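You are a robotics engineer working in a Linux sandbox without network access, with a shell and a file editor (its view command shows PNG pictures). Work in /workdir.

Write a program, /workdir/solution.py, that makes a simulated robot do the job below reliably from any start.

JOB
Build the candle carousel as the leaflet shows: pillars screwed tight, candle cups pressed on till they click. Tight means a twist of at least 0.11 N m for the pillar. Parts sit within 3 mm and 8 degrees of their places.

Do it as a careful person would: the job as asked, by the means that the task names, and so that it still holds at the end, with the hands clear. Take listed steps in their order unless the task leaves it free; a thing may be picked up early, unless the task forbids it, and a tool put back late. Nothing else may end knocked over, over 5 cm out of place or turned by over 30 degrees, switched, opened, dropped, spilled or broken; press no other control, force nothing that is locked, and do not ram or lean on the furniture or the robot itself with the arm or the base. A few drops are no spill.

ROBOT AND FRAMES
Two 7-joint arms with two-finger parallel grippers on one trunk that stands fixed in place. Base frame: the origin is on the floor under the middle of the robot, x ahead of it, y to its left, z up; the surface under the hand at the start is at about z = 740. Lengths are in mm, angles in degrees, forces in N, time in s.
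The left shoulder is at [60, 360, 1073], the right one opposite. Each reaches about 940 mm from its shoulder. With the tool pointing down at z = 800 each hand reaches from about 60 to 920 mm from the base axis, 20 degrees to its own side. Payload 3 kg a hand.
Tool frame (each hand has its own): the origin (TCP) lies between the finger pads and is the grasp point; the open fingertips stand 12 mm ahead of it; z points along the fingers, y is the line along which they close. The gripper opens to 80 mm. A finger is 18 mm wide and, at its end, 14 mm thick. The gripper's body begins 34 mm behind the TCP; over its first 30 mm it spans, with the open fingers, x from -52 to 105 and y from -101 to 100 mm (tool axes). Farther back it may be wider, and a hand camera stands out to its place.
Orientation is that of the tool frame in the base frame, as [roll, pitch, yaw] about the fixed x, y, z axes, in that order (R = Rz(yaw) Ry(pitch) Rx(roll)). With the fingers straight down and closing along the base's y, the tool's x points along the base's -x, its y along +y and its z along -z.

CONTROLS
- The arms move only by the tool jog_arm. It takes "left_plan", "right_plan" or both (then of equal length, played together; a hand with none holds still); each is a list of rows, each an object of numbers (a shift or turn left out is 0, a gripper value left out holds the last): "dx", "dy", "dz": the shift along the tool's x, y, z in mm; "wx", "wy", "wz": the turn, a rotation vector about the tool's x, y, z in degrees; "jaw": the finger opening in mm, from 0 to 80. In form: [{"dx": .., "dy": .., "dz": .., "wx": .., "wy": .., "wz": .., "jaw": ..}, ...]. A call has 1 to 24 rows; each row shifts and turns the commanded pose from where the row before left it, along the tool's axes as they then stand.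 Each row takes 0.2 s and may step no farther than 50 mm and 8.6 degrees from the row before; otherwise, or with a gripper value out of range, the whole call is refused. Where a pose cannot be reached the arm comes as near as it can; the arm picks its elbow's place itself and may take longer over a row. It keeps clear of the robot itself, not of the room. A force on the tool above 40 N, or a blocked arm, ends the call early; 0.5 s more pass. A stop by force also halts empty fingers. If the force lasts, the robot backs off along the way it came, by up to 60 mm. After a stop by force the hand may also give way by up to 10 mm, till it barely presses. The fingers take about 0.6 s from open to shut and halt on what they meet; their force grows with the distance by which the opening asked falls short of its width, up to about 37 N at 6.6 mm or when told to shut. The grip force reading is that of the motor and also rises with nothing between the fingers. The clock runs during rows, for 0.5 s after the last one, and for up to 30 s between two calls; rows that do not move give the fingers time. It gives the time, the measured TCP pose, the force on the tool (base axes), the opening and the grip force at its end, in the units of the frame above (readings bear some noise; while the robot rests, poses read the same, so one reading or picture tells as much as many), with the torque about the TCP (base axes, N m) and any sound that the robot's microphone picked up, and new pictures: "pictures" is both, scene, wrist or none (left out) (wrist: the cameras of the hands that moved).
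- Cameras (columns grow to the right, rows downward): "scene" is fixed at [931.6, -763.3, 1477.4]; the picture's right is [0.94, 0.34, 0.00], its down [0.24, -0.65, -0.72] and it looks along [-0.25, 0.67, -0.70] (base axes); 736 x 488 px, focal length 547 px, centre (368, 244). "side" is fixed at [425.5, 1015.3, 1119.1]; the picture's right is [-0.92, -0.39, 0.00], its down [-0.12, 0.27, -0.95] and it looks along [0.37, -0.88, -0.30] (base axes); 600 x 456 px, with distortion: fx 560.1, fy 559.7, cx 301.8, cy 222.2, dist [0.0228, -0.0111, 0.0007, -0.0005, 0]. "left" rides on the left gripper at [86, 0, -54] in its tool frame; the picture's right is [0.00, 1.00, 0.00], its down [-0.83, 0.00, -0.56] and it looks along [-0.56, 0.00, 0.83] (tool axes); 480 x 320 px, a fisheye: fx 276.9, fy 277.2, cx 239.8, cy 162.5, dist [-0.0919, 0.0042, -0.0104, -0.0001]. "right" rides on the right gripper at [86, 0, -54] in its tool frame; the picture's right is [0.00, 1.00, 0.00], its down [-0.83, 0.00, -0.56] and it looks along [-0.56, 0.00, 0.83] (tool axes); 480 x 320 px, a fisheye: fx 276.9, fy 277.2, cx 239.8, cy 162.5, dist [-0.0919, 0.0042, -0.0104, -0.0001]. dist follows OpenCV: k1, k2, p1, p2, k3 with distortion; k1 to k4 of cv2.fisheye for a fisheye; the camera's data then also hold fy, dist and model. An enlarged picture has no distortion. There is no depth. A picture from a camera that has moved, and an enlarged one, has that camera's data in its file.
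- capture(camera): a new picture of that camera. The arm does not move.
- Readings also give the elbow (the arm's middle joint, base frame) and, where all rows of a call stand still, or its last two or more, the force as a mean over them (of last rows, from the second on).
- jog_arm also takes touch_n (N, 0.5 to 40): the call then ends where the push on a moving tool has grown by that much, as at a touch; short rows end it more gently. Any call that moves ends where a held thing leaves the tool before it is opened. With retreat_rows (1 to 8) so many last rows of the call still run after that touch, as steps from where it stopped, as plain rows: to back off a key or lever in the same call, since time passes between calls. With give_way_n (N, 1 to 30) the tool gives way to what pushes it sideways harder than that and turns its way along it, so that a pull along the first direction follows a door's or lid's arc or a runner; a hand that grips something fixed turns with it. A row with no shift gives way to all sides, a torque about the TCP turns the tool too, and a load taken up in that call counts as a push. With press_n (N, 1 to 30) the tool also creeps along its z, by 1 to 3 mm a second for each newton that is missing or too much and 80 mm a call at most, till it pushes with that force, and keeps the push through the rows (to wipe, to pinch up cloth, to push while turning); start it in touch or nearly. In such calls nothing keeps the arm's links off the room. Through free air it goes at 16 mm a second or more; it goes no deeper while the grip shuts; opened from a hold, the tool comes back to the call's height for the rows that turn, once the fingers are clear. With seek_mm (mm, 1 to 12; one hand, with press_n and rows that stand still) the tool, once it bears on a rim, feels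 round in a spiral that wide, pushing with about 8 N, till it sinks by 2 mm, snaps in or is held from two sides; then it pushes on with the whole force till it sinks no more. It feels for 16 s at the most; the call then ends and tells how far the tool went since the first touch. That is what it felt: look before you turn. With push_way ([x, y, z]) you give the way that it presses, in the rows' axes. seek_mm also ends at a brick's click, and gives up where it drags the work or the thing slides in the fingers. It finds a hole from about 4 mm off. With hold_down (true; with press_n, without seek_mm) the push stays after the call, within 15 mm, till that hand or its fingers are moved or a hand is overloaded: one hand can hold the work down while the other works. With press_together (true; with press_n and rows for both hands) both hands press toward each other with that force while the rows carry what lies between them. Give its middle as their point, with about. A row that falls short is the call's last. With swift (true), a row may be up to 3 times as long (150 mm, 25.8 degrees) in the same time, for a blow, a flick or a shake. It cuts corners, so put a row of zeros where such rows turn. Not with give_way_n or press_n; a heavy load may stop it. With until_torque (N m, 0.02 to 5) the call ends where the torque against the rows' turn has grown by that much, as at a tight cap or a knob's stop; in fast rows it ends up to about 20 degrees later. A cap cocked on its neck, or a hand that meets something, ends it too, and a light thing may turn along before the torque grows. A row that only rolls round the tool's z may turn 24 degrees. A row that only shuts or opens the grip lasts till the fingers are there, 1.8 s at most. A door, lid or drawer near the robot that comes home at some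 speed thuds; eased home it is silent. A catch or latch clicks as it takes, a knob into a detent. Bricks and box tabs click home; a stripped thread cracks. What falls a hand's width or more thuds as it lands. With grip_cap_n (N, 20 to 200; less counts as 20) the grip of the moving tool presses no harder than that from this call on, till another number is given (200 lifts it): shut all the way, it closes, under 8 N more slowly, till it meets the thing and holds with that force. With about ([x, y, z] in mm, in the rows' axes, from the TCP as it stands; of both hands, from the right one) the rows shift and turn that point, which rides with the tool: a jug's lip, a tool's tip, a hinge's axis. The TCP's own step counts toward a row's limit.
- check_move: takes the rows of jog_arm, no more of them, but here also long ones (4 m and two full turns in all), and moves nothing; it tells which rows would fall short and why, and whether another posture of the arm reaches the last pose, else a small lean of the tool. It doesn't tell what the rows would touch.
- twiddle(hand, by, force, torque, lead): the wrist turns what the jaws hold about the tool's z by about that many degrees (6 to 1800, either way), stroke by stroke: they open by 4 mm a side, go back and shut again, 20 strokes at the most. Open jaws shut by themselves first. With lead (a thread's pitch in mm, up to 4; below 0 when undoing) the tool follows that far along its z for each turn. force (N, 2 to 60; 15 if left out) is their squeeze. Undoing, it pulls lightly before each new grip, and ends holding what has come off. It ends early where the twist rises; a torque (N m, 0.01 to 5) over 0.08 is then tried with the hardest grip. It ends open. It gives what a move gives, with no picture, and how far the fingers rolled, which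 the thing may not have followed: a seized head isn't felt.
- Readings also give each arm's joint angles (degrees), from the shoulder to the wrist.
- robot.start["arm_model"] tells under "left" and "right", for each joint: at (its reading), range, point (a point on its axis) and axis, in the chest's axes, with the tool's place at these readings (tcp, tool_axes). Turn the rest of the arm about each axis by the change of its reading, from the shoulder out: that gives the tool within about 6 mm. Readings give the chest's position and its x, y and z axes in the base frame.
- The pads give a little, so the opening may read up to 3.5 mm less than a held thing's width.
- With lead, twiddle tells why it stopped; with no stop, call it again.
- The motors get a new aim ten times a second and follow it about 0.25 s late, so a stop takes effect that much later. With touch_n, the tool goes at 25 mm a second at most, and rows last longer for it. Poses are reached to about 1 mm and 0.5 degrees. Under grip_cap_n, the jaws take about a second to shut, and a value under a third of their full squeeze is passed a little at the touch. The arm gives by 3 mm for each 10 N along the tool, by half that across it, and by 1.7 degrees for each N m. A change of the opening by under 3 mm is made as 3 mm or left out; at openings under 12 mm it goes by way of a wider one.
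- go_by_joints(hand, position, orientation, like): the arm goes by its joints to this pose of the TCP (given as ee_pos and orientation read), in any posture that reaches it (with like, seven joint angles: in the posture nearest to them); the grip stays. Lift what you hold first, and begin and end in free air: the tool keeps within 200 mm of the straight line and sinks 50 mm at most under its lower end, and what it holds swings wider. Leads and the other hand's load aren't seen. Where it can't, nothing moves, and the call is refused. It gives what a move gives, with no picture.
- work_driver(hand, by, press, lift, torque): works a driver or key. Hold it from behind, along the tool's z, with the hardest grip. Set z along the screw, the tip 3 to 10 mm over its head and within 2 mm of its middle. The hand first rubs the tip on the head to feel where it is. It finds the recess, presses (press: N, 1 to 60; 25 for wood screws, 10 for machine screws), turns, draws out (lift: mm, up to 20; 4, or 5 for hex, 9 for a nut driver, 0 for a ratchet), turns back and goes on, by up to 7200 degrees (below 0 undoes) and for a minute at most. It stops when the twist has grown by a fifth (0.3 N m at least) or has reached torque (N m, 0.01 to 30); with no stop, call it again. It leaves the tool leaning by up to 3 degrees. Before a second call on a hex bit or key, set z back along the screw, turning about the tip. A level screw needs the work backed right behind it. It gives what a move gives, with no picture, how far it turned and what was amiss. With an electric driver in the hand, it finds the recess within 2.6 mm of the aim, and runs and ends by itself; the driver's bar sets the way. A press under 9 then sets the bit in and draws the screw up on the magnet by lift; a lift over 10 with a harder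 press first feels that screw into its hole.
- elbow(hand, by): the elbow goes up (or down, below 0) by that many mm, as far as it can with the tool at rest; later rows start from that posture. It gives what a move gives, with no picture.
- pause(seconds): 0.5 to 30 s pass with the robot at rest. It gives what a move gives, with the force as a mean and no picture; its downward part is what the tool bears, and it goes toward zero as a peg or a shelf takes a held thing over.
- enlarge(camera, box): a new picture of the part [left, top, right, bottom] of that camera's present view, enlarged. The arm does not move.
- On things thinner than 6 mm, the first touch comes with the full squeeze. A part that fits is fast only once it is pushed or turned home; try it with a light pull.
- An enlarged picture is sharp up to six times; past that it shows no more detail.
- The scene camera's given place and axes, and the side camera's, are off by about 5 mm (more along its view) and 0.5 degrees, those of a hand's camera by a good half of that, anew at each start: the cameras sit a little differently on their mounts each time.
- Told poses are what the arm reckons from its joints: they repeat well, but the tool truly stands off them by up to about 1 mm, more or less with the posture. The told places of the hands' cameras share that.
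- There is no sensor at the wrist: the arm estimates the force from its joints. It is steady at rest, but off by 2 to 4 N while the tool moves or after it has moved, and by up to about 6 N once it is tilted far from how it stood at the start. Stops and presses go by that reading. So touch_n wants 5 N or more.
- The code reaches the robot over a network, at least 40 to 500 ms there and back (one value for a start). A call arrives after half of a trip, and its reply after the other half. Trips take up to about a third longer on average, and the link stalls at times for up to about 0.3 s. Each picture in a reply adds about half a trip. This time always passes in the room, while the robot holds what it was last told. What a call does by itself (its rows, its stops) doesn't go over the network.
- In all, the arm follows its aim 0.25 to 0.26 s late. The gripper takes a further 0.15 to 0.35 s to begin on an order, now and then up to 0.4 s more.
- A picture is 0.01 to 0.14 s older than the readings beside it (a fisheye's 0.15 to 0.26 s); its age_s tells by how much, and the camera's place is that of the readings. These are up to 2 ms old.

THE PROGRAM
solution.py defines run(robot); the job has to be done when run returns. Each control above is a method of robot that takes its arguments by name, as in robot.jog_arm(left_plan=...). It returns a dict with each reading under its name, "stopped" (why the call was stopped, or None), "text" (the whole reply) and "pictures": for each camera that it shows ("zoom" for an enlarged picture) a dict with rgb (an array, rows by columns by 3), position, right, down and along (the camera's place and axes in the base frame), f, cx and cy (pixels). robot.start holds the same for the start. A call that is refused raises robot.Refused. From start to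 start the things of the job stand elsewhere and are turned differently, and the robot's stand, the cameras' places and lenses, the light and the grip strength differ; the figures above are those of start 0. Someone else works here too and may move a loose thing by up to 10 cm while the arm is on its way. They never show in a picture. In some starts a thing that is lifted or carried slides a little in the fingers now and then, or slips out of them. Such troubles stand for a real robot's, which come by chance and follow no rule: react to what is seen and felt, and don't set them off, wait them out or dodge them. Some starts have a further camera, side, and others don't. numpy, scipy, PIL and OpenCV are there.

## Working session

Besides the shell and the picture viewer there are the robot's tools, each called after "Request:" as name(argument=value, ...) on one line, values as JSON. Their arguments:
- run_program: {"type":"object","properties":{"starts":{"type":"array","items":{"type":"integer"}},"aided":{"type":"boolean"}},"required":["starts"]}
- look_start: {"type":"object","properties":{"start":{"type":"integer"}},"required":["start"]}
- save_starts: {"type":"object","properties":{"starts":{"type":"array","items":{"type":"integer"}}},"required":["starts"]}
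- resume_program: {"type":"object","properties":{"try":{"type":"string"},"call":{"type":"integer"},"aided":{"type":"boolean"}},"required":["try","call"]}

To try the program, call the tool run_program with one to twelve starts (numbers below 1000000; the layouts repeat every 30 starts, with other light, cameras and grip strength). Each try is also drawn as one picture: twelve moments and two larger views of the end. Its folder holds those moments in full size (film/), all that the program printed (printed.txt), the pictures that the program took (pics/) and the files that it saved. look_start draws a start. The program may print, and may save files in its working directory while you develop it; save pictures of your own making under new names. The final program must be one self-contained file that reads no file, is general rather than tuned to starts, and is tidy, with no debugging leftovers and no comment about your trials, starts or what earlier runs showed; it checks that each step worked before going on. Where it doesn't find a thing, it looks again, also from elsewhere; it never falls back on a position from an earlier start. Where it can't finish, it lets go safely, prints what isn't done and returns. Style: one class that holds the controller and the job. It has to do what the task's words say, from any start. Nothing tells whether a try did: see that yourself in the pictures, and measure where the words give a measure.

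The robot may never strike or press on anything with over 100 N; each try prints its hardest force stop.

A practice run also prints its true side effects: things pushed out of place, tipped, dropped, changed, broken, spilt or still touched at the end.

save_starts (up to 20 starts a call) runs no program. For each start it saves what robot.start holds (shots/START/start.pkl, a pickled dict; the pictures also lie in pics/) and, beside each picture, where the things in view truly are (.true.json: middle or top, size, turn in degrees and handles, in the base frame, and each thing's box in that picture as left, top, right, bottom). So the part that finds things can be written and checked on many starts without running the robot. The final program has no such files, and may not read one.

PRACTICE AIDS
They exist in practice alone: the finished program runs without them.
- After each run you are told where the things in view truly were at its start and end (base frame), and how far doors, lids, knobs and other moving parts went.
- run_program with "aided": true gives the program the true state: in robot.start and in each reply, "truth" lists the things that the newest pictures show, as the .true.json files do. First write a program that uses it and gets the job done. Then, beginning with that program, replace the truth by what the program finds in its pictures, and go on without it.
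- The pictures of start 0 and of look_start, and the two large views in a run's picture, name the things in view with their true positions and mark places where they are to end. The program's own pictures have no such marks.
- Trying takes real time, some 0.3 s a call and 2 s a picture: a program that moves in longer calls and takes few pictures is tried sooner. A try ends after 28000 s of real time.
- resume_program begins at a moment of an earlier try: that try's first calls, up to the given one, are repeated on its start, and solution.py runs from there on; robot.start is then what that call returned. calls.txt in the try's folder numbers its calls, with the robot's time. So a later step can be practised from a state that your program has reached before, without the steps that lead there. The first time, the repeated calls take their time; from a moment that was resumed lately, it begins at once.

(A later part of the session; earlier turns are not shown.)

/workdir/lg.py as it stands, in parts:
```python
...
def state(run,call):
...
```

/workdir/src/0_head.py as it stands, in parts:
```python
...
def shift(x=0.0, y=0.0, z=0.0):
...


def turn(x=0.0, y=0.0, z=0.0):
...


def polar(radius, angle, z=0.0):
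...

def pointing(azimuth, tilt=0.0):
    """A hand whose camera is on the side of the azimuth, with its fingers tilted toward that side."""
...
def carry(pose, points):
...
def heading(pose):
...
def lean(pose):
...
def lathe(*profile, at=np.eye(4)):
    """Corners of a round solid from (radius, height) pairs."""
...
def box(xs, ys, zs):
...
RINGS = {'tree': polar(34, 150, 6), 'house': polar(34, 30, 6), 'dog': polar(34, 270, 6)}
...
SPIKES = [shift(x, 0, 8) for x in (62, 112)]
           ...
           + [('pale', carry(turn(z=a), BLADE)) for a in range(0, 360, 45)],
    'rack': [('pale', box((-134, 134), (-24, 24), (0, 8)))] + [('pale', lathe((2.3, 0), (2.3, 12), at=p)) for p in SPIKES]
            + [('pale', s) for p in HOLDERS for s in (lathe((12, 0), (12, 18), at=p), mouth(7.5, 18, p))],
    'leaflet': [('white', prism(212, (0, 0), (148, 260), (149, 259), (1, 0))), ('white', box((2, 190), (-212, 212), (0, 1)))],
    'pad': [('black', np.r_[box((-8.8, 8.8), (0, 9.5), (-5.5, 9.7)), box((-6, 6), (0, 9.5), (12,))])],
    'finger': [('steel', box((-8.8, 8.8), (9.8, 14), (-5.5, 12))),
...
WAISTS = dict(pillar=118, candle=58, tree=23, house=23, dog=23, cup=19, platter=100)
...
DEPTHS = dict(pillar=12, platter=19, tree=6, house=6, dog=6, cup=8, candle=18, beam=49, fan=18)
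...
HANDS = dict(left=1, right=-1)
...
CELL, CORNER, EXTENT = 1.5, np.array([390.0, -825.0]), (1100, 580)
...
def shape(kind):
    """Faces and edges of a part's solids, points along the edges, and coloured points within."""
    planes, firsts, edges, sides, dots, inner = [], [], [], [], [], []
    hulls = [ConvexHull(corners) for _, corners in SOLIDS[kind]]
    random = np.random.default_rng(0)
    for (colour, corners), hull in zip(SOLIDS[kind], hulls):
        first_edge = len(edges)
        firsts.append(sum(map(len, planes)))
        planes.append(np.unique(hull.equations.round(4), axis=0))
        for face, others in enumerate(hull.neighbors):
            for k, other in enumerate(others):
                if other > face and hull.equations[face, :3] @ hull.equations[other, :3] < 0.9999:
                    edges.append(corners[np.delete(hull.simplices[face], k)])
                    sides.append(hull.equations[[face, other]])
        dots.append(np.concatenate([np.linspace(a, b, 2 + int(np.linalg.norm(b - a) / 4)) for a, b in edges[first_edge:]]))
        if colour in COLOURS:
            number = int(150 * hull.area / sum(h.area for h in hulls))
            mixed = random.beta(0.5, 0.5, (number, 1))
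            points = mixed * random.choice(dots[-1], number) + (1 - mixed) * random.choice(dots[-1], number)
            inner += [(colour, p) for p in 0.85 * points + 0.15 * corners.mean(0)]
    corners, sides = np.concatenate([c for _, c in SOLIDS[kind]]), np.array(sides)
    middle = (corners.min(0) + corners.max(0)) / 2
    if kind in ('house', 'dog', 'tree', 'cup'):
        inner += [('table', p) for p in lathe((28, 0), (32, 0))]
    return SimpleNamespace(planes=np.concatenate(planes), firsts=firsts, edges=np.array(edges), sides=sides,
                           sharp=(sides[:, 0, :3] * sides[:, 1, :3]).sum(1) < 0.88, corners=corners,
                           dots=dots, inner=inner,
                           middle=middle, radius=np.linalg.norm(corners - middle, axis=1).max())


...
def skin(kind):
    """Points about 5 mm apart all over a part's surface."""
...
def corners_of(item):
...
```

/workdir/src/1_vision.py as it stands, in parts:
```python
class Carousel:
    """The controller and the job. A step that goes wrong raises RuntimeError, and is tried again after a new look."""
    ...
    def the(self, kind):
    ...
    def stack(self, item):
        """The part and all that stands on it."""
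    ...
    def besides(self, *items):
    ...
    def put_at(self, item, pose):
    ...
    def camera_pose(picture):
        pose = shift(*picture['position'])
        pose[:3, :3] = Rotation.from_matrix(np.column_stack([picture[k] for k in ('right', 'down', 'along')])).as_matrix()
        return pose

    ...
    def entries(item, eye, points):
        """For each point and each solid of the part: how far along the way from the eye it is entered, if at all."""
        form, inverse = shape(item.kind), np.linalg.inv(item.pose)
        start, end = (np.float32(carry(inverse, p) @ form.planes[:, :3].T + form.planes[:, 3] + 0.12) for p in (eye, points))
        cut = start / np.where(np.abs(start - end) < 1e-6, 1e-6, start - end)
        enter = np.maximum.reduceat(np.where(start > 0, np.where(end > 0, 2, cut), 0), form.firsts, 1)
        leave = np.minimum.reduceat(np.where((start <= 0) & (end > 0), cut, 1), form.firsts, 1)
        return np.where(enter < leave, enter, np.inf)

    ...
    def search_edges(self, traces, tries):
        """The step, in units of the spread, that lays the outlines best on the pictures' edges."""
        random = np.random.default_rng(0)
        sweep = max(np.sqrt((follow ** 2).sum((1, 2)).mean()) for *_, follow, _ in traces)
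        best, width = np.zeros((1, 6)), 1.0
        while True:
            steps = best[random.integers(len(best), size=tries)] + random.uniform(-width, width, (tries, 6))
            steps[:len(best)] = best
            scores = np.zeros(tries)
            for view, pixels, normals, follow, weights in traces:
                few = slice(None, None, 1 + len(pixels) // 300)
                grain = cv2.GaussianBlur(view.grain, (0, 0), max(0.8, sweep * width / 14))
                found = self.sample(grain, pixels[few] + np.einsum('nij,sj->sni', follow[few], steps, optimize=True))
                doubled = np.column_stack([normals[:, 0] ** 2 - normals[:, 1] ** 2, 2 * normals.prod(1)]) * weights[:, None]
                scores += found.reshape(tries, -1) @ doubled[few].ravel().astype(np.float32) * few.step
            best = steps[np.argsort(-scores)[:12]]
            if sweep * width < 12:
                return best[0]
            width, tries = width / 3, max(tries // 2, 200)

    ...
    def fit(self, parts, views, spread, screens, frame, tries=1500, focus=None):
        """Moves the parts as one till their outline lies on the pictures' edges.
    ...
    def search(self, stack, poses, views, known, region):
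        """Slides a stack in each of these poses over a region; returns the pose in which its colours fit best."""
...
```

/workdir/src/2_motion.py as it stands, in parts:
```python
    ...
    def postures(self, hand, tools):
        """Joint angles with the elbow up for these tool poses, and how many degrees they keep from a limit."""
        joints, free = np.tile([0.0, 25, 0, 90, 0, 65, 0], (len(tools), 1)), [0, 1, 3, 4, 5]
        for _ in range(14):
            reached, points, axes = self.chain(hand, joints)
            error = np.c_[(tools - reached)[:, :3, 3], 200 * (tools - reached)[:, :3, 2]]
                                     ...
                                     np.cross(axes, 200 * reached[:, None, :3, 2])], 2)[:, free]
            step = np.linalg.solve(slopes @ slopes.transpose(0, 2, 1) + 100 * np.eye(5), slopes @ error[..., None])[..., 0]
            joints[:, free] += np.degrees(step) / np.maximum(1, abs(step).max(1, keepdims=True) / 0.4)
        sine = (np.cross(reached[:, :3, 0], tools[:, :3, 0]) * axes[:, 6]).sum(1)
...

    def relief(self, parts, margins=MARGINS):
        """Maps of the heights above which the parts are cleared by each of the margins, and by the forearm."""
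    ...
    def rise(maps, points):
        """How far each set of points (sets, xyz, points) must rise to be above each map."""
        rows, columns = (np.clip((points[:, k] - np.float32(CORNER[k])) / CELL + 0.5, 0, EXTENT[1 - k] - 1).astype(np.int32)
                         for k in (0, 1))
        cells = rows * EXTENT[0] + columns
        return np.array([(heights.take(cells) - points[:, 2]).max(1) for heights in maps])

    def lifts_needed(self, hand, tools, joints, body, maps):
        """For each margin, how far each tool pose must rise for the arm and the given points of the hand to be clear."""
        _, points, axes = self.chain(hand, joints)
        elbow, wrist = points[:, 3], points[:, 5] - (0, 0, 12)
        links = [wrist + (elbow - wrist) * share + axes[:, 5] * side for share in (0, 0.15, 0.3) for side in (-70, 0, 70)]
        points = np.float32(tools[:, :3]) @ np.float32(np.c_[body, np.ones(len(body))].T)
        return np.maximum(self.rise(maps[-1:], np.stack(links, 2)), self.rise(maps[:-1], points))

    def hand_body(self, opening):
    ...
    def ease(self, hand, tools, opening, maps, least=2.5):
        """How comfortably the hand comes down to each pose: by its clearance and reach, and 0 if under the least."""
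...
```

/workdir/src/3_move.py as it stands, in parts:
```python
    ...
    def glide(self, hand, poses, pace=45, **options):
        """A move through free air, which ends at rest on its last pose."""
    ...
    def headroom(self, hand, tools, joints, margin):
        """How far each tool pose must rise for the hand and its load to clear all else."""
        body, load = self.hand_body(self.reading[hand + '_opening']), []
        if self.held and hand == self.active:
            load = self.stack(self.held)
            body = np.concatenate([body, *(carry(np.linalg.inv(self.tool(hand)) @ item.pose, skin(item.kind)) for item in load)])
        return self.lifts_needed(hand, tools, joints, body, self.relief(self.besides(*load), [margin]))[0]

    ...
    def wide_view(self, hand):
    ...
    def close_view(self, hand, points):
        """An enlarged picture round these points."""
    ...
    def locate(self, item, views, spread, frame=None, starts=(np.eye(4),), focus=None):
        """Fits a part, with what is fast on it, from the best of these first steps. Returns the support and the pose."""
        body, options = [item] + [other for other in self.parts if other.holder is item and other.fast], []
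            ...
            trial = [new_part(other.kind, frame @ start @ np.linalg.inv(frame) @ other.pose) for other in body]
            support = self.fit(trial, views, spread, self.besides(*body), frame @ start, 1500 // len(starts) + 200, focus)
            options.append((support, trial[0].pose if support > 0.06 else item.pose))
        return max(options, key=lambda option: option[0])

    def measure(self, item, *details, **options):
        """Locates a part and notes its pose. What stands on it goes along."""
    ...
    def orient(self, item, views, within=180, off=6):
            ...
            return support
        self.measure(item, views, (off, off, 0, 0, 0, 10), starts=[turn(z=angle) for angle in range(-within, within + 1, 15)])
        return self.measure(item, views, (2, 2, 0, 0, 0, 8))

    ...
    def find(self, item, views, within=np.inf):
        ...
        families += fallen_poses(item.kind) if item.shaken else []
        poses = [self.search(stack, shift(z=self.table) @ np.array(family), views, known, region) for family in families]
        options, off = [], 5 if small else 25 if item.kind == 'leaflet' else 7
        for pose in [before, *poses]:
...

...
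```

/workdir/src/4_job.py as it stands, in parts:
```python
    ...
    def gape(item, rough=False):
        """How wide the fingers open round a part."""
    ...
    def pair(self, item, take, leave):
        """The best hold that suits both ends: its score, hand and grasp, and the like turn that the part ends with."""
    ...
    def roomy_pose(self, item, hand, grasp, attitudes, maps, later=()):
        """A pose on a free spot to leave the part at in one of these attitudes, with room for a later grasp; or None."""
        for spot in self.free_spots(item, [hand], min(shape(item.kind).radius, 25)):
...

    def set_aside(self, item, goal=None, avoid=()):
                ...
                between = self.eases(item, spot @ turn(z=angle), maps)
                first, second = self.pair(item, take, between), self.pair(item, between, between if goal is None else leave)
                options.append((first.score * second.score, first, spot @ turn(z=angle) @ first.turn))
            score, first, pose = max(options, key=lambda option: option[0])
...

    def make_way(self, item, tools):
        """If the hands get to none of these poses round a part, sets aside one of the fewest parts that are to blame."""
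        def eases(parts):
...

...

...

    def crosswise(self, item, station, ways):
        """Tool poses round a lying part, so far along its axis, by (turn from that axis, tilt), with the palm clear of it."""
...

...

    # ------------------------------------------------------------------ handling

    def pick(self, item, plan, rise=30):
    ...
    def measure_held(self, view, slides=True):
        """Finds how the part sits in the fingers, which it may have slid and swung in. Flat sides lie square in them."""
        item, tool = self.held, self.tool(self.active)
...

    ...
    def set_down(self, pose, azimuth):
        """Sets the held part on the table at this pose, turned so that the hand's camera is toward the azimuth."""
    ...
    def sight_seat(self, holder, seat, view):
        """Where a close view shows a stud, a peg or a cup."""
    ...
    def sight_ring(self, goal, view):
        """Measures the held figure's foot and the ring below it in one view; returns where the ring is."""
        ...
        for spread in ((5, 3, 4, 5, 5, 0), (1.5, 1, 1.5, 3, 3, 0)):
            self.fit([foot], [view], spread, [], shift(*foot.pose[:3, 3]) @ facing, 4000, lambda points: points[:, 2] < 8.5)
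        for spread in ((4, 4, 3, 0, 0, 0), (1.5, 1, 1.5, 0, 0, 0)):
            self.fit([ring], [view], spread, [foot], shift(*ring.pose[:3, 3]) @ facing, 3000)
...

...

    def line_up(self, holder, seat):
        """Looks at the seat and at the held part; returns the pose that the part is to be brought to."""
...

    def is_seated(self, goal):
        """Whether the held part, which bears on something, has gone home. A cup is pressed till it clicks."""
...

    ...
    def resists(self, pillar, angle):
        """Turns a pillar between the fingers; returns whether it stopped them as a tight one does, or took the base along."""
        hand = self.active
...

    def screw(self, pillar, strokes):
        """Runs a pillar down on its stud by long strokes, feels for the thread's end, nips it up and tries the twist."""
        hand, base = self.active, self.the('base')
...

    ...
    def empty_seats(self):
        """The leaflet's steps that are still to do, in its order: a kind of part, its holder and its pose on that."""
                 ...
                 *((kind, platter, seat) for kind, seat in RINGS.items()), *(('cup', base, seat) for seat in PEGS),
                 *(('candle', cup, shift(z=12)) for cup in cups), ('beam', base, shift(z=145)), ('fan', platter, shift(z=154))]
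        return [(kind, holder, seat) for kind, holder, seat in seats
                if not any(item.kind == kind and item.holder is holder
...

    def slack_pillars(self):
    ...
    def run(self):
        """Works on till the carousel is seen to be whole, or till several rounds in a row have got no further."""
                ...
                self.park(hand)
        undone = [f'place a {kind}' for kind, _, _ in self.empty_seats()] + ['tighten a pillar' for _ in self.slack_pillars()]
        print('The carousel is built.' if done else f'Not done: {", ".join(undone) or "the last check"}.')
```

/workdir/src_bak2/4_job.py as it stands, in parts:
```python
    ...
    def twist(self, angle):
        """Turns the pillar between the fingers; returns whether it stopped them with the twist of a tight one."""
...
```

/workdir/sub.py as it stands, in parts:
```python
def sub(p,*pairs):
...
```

```bash
cd /workdir; python3 - <<'E'
from sub import sub
sub('0_head.py',
"""    'rack': [('pale', box((-134, 134), (-24, 24), (0, 8)))] + [('pale', lathe((2.3, 0), (2.3, 12), at=p)) for p in SPIKES]
""","""    'rack': [('pale', box((-134, 134), (-24, 24), (0, 8)))]
            + [('pale', lathe((2.3, 0), (2.3, 12), at=p)) for p in SPIKES]
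""",
"""(149, 259), (1, 0))), ('white', box((2, 190)""","""(149, 259), (1, 0))),
                ('white', box((2, 190)""",
"""        dots.append(np.concatenate([np.linspace(a, b, 2 + int(np.linalg.norm(b - a) / 4)) for a, b in edges[first_edge:]]))
""","""        lines = [np.linspace(a, b, 2 + int(np.linalg.norm(b - a) / 4)) for a, b in edges[first_edge:]]
        dots.append(np.concatenate(lines))
""",
"""                           dots=dots, inner=inner,
                           middle=middle, radius=np.linalg.norm(corners - middle, axis=1).max())""",
"""                           dots=dots, inner=inner, middle=middle, radius=np.linalg.norm(corners - middle, axis=1).max())""")
sub('1_vision.py',
"""        pose = shift(*picture['position'])
        pose[:3, :3] = Rotation.from_matrix(np.column_stack([picture[k] for k in ('right', 'down', 'along')])).as_matrix()
""","""        pose, axes = shift(*picture['position']), np.column_stack([picture[k] for k in ('right', 'down', 'along')])
        pose[:3, :3] = Rotation.from_matrix(axes).as_matrix()
""",
"""        start, end = (np.float32(carry(inverse, p) @ form.planes[:, :3].T + form.planes[:, 3] + 0.12) for p in (eye, points))
""","""        normals, offsets = form.planes[:, :3].T, form.planes[:, 3] + 0.12
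        start, end = (np.float32(carry(inverse, p) @ normals + offsets) for p in (eye, points))
""",
"""                doubled = np.column_stack([normals[:, 0] ** 2 - normals[:, 1] ** 2, 2 * normals.prod(1)]) * weights[:, None]
""","""                doubled = np.c_[normals[:, 0] ** 2 - normals[:, 1] ** 2, 2 * normals.prod(1)] * weights[:, None]
""")
sub('2_motion.py',
"""            step = np.linalg.solve(slopes @ slopes.transpose(0, 2, 1) + 100 * np.eye(5), slopes @ error[..., None])[..., 0]
""","""            damped = slopes @ slopes.transpose(0, 2, 1) + 100 * np.eye(5)
            step = np.linalg.solve(damped, slopes @ error[..., None])[..., 0]
""",
"""        rows, columns = (np.clip((points[:, k] - np.float32(CORNER[k])) / CELL + 0.5, 0, EXTENT[1 - k] - 1).astype(np.int32)
                         for k in (0, 1))
        cells = rows * EXTENT[0] + columns
""","""        rows, columns = (np.clip((points[:, k] - np.float32(CORNER[k])) / CELL + 0.5, 0, EXTENT[1 - k] - 1)
                         for k in (0, 1))
        cells = np.int32(rows) * EXTENT[0] + np.int32(columns)
""",
"For each margin, how far each tool pose must rise for the arm and the given points of the hand to be clear.",
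"For each margin, how far each tool pose must rise for the arm and these points of the hand to be clear.",
"""        links = [wrist + (elbow - wrist) * share + axes[:, 5] * side for share in (0, 0.15, 0.3) for side in (-70, 0, 70)]
""","""        links = [wrist + (elbow - wrist) * share + axes[:, 5] * side
                 for share in (0, 0.15, 0.3) for side in (-70, 0, 70)]
""")
sub('3_move.py',
"""        body, load = self.hand_body(self.reading[hand + '_opening']), []
        if self.held and hand == self.active:
            load = self.stack(self.held)
            body = np.concatenate([body, *(carry(np.linalg.inv(self.tool(hand)) @ item.pose, skin(item.kind)) for item in load)])
""","""        load = self.stack(self.held) if self.held and hand == self.active else []
        body = np.concatenate([self.hand_body(self.reading[hand + '_opening']),
                               *(carry(np.linalg.inv(self.tool(hand)) @ item.pose, skin(item.kind)) for item in load)])
""",
"Fits a part, with what is fast on it, from the best of these first steps. Returns the support and the pose.",
"Fits a part, with what is fast on it, from the best of these first steps. Returns support and pose.",
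"""            support = self.fit(trial, views, spread, self.besides(*body), frame @ start, 1500 // len(starts) + 200, focus)
""","""            tries = 1500 // len(starts) + 200
            support = self.fit(trial, views, spread, self.besides(*body), frame @ start, tries, focus)
""",
"""        self.measure(item, views, (off, off, 0, 0, 0, 10), starts=[turn(z=angle) for angle in range(-within, within + 1, 15)])
""","""        starts = [turn(z=angle) for angle in range(-within, within + 1, 15)]
        self.measure(item, views, (off, off, 0, 0, 0, 10), starts=starts)
""",
"""        poses = [self.search(stack, shift(z=self.table) @ np.array(family), views, known, region) for family in families]
""","""        poses = [self.search(stack, shift(z=self.table) @ family, views, known, region) for family in families]
""")
sub('4_job.py',
"A pose on a free spot to leave the part at in one of these attitudes, with room for a later grasp; or None.",
"Where to leave the part in one of these attitudes, with room for one of the later grasps; or None.",
"""                first, second = self.pair(item, take, between), self.pair(item, between, between if goal is None else leave)
""","""                first = self.pair(item, take, between)
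                second = self.pair(item, between, between if goal is None else leave)
""",
"If the hands get to none of these poses round a part, sets aside one of the fewest parts that are to blame.",
"If the hands get to none of these poses round a part, sets aside a part that blocks the freest of them.",
"Finds how the part sits in the fingers, which it may have slid and swung in. Flat sides lie square in them.",
"Finds how the part sits in the fingers, in which it may have slid and swung.",
"""            self.fit([foot], [view], spread, [], shift(*foot.pose[:3, 3]) @ facing, 4000, lambda points: points[:, 2] < 8.5)
""","""            frame = shift(*foot.pose[:3, 3]) @ facing
            self.fit([foot], [view], spread, [], frame, 4000, lambda points: points[:, 2] < 8.5)
""",
"Turns a pillar between the fingers; returns whether it stopped them as a tight one does, or took the base along.",
"Turns a pillar; returns whether it stopped the fingers with the full twist, or took the base along.",
"Runs a pillar down on its stud by long strokes, feels for the thread's end, nips it up and tries the twist.",
"Runs a pillar down by long strokes, feels for the thread's end, nips it up and tries the twist.",
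"""(('candle', cup, shift(z=12)) for cup in cups), ('beam', base, shift(z=145)), ('fan',""",
"""(('candle', cup, shift(z=12)) for cup in cups),
                 ('beam', base, shift(z=145)), ('fan',""",
"""        undone = [f'place a {kind}' for kind, _, _ in self.empty_seats()] + ['tighten a pillar' for _ in self.slack_pillars()]
""","""        undone = [f'place a {kind}' for kind, _, _ in self.empty_seats()]
        undone += ['tighten a pillar'] * len(self.slack_pillars())
""")
s=open('src/4_job.py').read()
a=s.index("    def line_up("); b=s.index("    def is_seated(")
s=s[:a]+'''    def sight_shaft(self, holder, seat):
        """Steps aside with the held part to see the tip of the platter's shaft; returns the seat's pose under it."""
        hand, platter = self.active, self.the('platter')
        view = self.wide_view(hand)
        self.measure_held(view)
        self.measure(self.the('base'), [view], (3, 3, 0, 0, 0, 2), focus=lambda points: points[:, 2] > 60)
        view, goal = self.close_view(hand, carry(platter.pose, lathe((20, 120), (20, 175)))), holder.pose @ seat
        _, shaft = self.locate(platter, [view], (1.5, 1.5, 0, 1, 1, 0), platter.pose,
                               focus=lambda points: points[:, 2] > 110)
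        return shift(*np.clip((shaft @ shift(z=170) - goal)[:2, 3], -1.3, 1.3)) @ goal

    def line_up(self, holder, seat):
        """Looks at the seat and at the held part; returns the pose that the part is to be brought to."""
        item, hand, goal = self.held, self.active, holder.pose @ seat
        hover = shift(z=DEPTHS[item.kind] + 22) @ goal @ self.grasp
        if item.kind in ('beam', 'fan'):
            self.glide(hand, [hover @ shift(y=45)], 15, touch_n=9)
            return self.sight_shaft(holder, seat)
        hides_seat = item.kind == 'pillar' or item.kind == 'cup' and hover[2, 0] > 0.1
        self.glide(hand, [polar(-8 * hides_seat, heading(hover)) @ hover], 8, touch_n=9)
        foot = lathe((15, 0), (15, 25))
        view = self.close_view(hand, np.r_[carry(goal, foot), carry(item.pose, foot)])
        self.measure_held(view, False)
        if item.kind in RINGS:
            return self.sight_ring(goal, view)
        return goal if item.kind == 'platter' else self.sight_seat(holder, seat, view)

'''.replace("Steps aside with the held part to see the tip of the platter's shaft; returns the seat's pose under it.","Measures the held part and the tip of the platter's shaft; returns the seat's pose under that tip.")+s[b:]
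a=s.index("    def crosswise("); b=s.index("    # ------------------------------------------------------------------ handling")
s=s[:a]+'''    # ------------------------------------------------------------------ fallen parts

    def crosswise(self, item, station, ways):
        """Tool poses round a lying part, so far along its axis, by (turn from that axis, tilt), that clear it."""
        (x, y, z), floor = carry(item.pose, (0, 0, station)), corners_of(item)[:, 2].min()
        side, tools = np.degrees(np.arctan2(item.pose[1, 2], item.pose[0, 2])), []
        for angle, tilt in ways:
            attitude = pointing(side + angle, tilt)
            lowest = floor + 2 - carry(attitude, shape('finger').corners)[:, 2].min()
            tools.append(shift(x, y, max(z, lowest)) @ attitude)
        body = np.array([carry(tool, np.r_[skin('palm'), skin('wrist')]).T for tool in tools])
        return np.array(tools)[self.rise(self.relief([item], [1.5])[:1], body)[0] < 0]

    def lay_over(self, item, tools, attitudes, maps, later=()):
        """Takes a lying part at one of these tool poses and leaves it in one of these attitudes, if there is a way."""
        grasps = np.linalg.inv(item.pose) @ tools
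        eases = np.array([self.ease(hand, tools, self.gape(item), maps) for hand in HANDS])
        askew = abs(grasps[:, 2, 1]) * (item.kind != 'cup')
        scores = np.minimum(eases, 5) - 15 * askew - np.linspace(0, 5, len(tools))
        for hand, way in sorted(np.argwhere(eases), key=lambda index: -scores[tuple(index)])[:6]:
            plan = SimpleNamespace(hand=list(HANDS)[hand], grasp=grasps[way], rough=False)
            pose = self.roomy_pose(item, plan.hand, plan.grasp, attitudes, maps, later)
            if pose is not None:
                self.pick(item, plan)
                self.set_down(pose, heading(pose @ plan.grasp))
                self.put_at(item, shift(*pose[:2, 3], self.table) if lean(pose) < 45 else pose)
                item.doubtful = True
                return True
        return False

    def stand_up(self, item):
        """Takes a fallen part across its axis and swings it upright; failing that, lays it so that this can be done."""
        gap = corners_of(item)[:, 2].min() - self.table
        self.put_at(item, shift(z=-gap * (gap < 5)) @ item.pose)
        maps, slant, own = self.relief(self.besides(item)), lean(item.pose), np.linalg.inv(item.pose)
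        level = turn(z=-np.degrees(np.arctan2(item.pose[1, 2], item.pose[0, 2]))) @ item.pose
        leans = (100, 115) if slant > 150 else (0, 6, 12, 18) if shape(item.kind).radius < 35 else (0,)
        swung = [turn(y=end - slant) @ level for end in leans]
        raising = self.crosswise(item, WAISTS[item.kind], ((180, 50), (0, -31), (180, 44)))
        raising = raising[[any(self.roomy_pose(item, hand, own @ tool, swung, maps) is not None for hand in HANDS)
                           for tool in raising]]
        angles = range(0, 360, 45) if item.kind == 'cup' else (0, 180, -20, 20, 160, 200)
        shifting = np.concatenate([self.crosswise(item, station, product(angles, (0, -20, 25, 42, 50)))
                                   for station in (shape(item.kind).middle[2], WAISTS[item.kind])])
        if not (self.lay_over(item, raising, swung, maps) or self.lay_over(item, shifting, [level], maps, own @ raising)):
            if not self.make_way(item, shifting):
                raise RuntimeError(f'the fallen {item.kind} cannot be taken up')
            self.stand_up(item)

'''+s[b:]
s=s.replace("""        if not (self.lay_over(item, raising, swung, maps) or self.lay_over(item, shifting, [level], maps, own @ raising)):
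            if not self.make_way(item, shifting):
                raise RuntimeError(f'the fallen {item.kind} cannot be taken up')
            self.stand_up(item)
""","""        if self.lay_over(item, raising, swung, maps) or self.lay_over(item, shifting, [level], maps, own @ raising):
            return
        if not self.make_way(item, shifting):
            raise RuntimeError(f'the fallen {item.kind} cannot be taken up')
        self.stand_up(item)
""")
open('src/4_job.py','w').write(s)
E
cat > final.sh <<'E'
#!/bin/bash
cd /workdir; { cat src/[0-4]_*.py | sed -e :a -e '/^\n*$/{$d;N;ba' -e '}'; printf '\n\ndef run(robot):\n    Carousel(robot).run()\n'; } > solution.py
python3 -c "import solution"; wc -l solution.py; awk 'length>120{print FNR": "$0}' solution.py; tail -8 solution.py
E
chmod +x final.sh; ./final.sh; OMP_NUM_THREADS=1 python3 v8.py 027_start187 026_start137 024_start164; cat fake.py | head -50
```

```text
1548 solution.py
                self.park(hand)
        undone = [f'place a {kind}' for kind, _, _ in self.empty_seats()]
        undone += ['tighten a pillar'] * len(self.slack_pillars())
        print('The carousel is built.' if done else f'Not done: {", ".join(undone) or "the last check"}.')


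def run(robot):
    Carousel(robot).run()
027_start187 154 pillar (809.1 -297.8 760.0 | 164.1 l93.2)
  pick pillar right az -12 tilt 25 z 756.6
     down (804.0 -599.4 758.0 | -94.3 l93.2) az 90 tilt 25
  pick pillar right az -90 tilt 50 z 756.5
     down (798.0 -558.0 740.0 | 30.2 l0.0) az -150 tilt -43
   1.8s
026_start137 161 pillar (843.1 -424.1 751.4 | 168.7 l90.6)
  pick pillar right az -129 tilt -20 z 756.3
     down (558.4 -264.4 752.4 | 72.6 l90.6) az 135 tilt -20
  pick pillar right az -45 tilt -31 z 756.8
     down (606.0 -315.0 740.0 | -73.8 l0.0) az -75 tilt 60
   0.8s
024_start164 412 cup (814.7 -113.0 759.2 | 78.7 l106.6)
  pick candle right az -109 tilt 0 z 803.0
     down (606.0 -264.0 740.0 | -105.0 l0.0) az -120 tilt -0
  pick candle right az -124 tilt 0 z 803.0
     down (636.0 -351.0 740.0 | -105.0 l0.0) az -135 tilt 0
  pick cup right az -18 tilt 0 z 754.1
     down (708.7 -426.4 758.1 | 66.7 l106.6) az -30 tilt 0
  pick cup right az -120 tilt -31 z 756.8
     down (699.8 -441.7 743.4 | 58.0 l18.0) az 60 tilt 58
   6.7s
from dev import *
import dev,sys,traceback
from lay import truth
class Fake(Carousel):
    def __init__(s,k):
        st=pickle.load(open(f'/workdir/shots/{k}/start.pkl','rb')); super().__init__(SimpleNamespace(start=st)); s.out=[]; s.k=k
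        T=[tpart(t) for t in truth(k)]; c=np.array([p.pose[:2,3] for p in T if p.kind=='candle']).mean(0); p_=np.array([p.pose[:2,3] for p in T if p.kind=='pillar']).mean(0)
        a=np.degrees(np.arctan2(*(p_-c)[::-1])); rack=part('rack',shift(*c,740)@turn(z=a)@shift(49))
        for p in T:
            if p.kind in('candle','pillar'): p.holder=rack
        b=[p for p in T if p.kind=='base'][0].pose
        s.parts=[part('leaflet',shift(min(b[0,3]+205,1000),b[1,3]-20,740)),rack]+T
        s.inland=np.zeros((EXTENT[1]//2,EXTENT[0]//2),np.uint8); s.inland[47:,40:-40]=1; s.inland=cv2.distanceTransform(s.inland,cv2.DIST_L2,5)*3
        s.site=b; sp=list(s.free_spots(part('cup',shift(600,-500,740)),['right'])); s.parts.append(part('cup',sp[0])); s.site=None
    def survey(s): pass
    def find(s,*a): pass
    def jog(s,hand,rows,**o):
        T=s.aims[hand]; s.reading[hand+'_ee_pos']=T[:3,3]; s.reading[hand+'_orientation']=Rotation.from_matrix(T[:3,:3]).as_euler('xyz',degrees=True)
        j,sp=s.postures(hand,T[None]); s.reading[hand+'_joint angles']=j[0]
        if sp[0]<-3: s.out.append('!reach%s%d'%(np.round(T[:3,3]),sp[0]))
        if s.held and hand==s.active: s.put_at(s.held,T@np.linalg.inv(s.grasp))
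    def move(s,hand,poses,*a,**k):
        if len(poses)>5:
            sp=s.postures(hand,np.array(poses))[1]
            if sp.min()<-8: s.out.append('!path%d@%s'%(sp.min(),np.round(poses[sp.argmin()][:3,3])))
        return super().move(hand,poses,*a,**k)
    def jaws(s,hand,w,**o): s.reading[hand+'_opening']=w or s.w; return w or s.w
    def glance(s,h): return None
    def close_view(s,*a): return None
    def locate(s,item,*a,**k): return 1,item.pose
    def wide_view(s,h): return None
    def seen(s,*a): return 1
    def touch_down(s,goal): s.move(s.active,[goal@s.grasp]); return 0
    def screw(s,p,n): p.fast=True
    def foot_tint(s,v): return 0
    def spot_studs(s,b,*a): return b.pose
    def sight_ring(s,g,v): return g
    def is_seated(s,g): return True
    def press(s,*a,**k): pass
    def pick(s,item,plan,rise=30):
        s.w=WIDTHS[item.kind]-1; t=item.pose@plan.grasp; s.out.append('%s:%s%.0f/%.0f'%(item.kind[:3],plan.hand[0],np.degrees(np.arcsin(t[2,0])),plan.score)); super().pick(item,plan,rise)
    def set_down(s,p,a): s.out[-1]+='*'; super().set_down(p,a)
if __name__=='__main__':
  for k in map(int,sys.argv[1:]):
    t0=time.time(); f=Fake(k)
    try: f.work()
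    except RuntimeError as e: f.out.append('FAIL '+str(e))
    print(k,'site',np.round(f.site[:2,3]),round(heading(f.site)),' '.join(o for o in f.out if '*' in o or '!' in o or 'FAIL' in o or float(o.split('/')[1])<11),round(time.time()-t0),flush=True)
```

```bash
cd /workdir; cat > v11.py <<'E'
from lg import *
c=state('027_start187',168); item=[p for p in c.parts if lean(p.pose)>45][0]
maps=c.relief(c.besides(item)); r=c.crosswise(item,118,((180,50),(0,-31)))[[False,False]]
print(r.shape, c.lay_over(item,r,[np.eye(4)],maps), r[[]].shape)
E
OMP_NUM_THREADS=1 python3 v11.py; cp solution.py final_v1.py
```

```text
(0, 4, 4) False (0, 4, 4)
```

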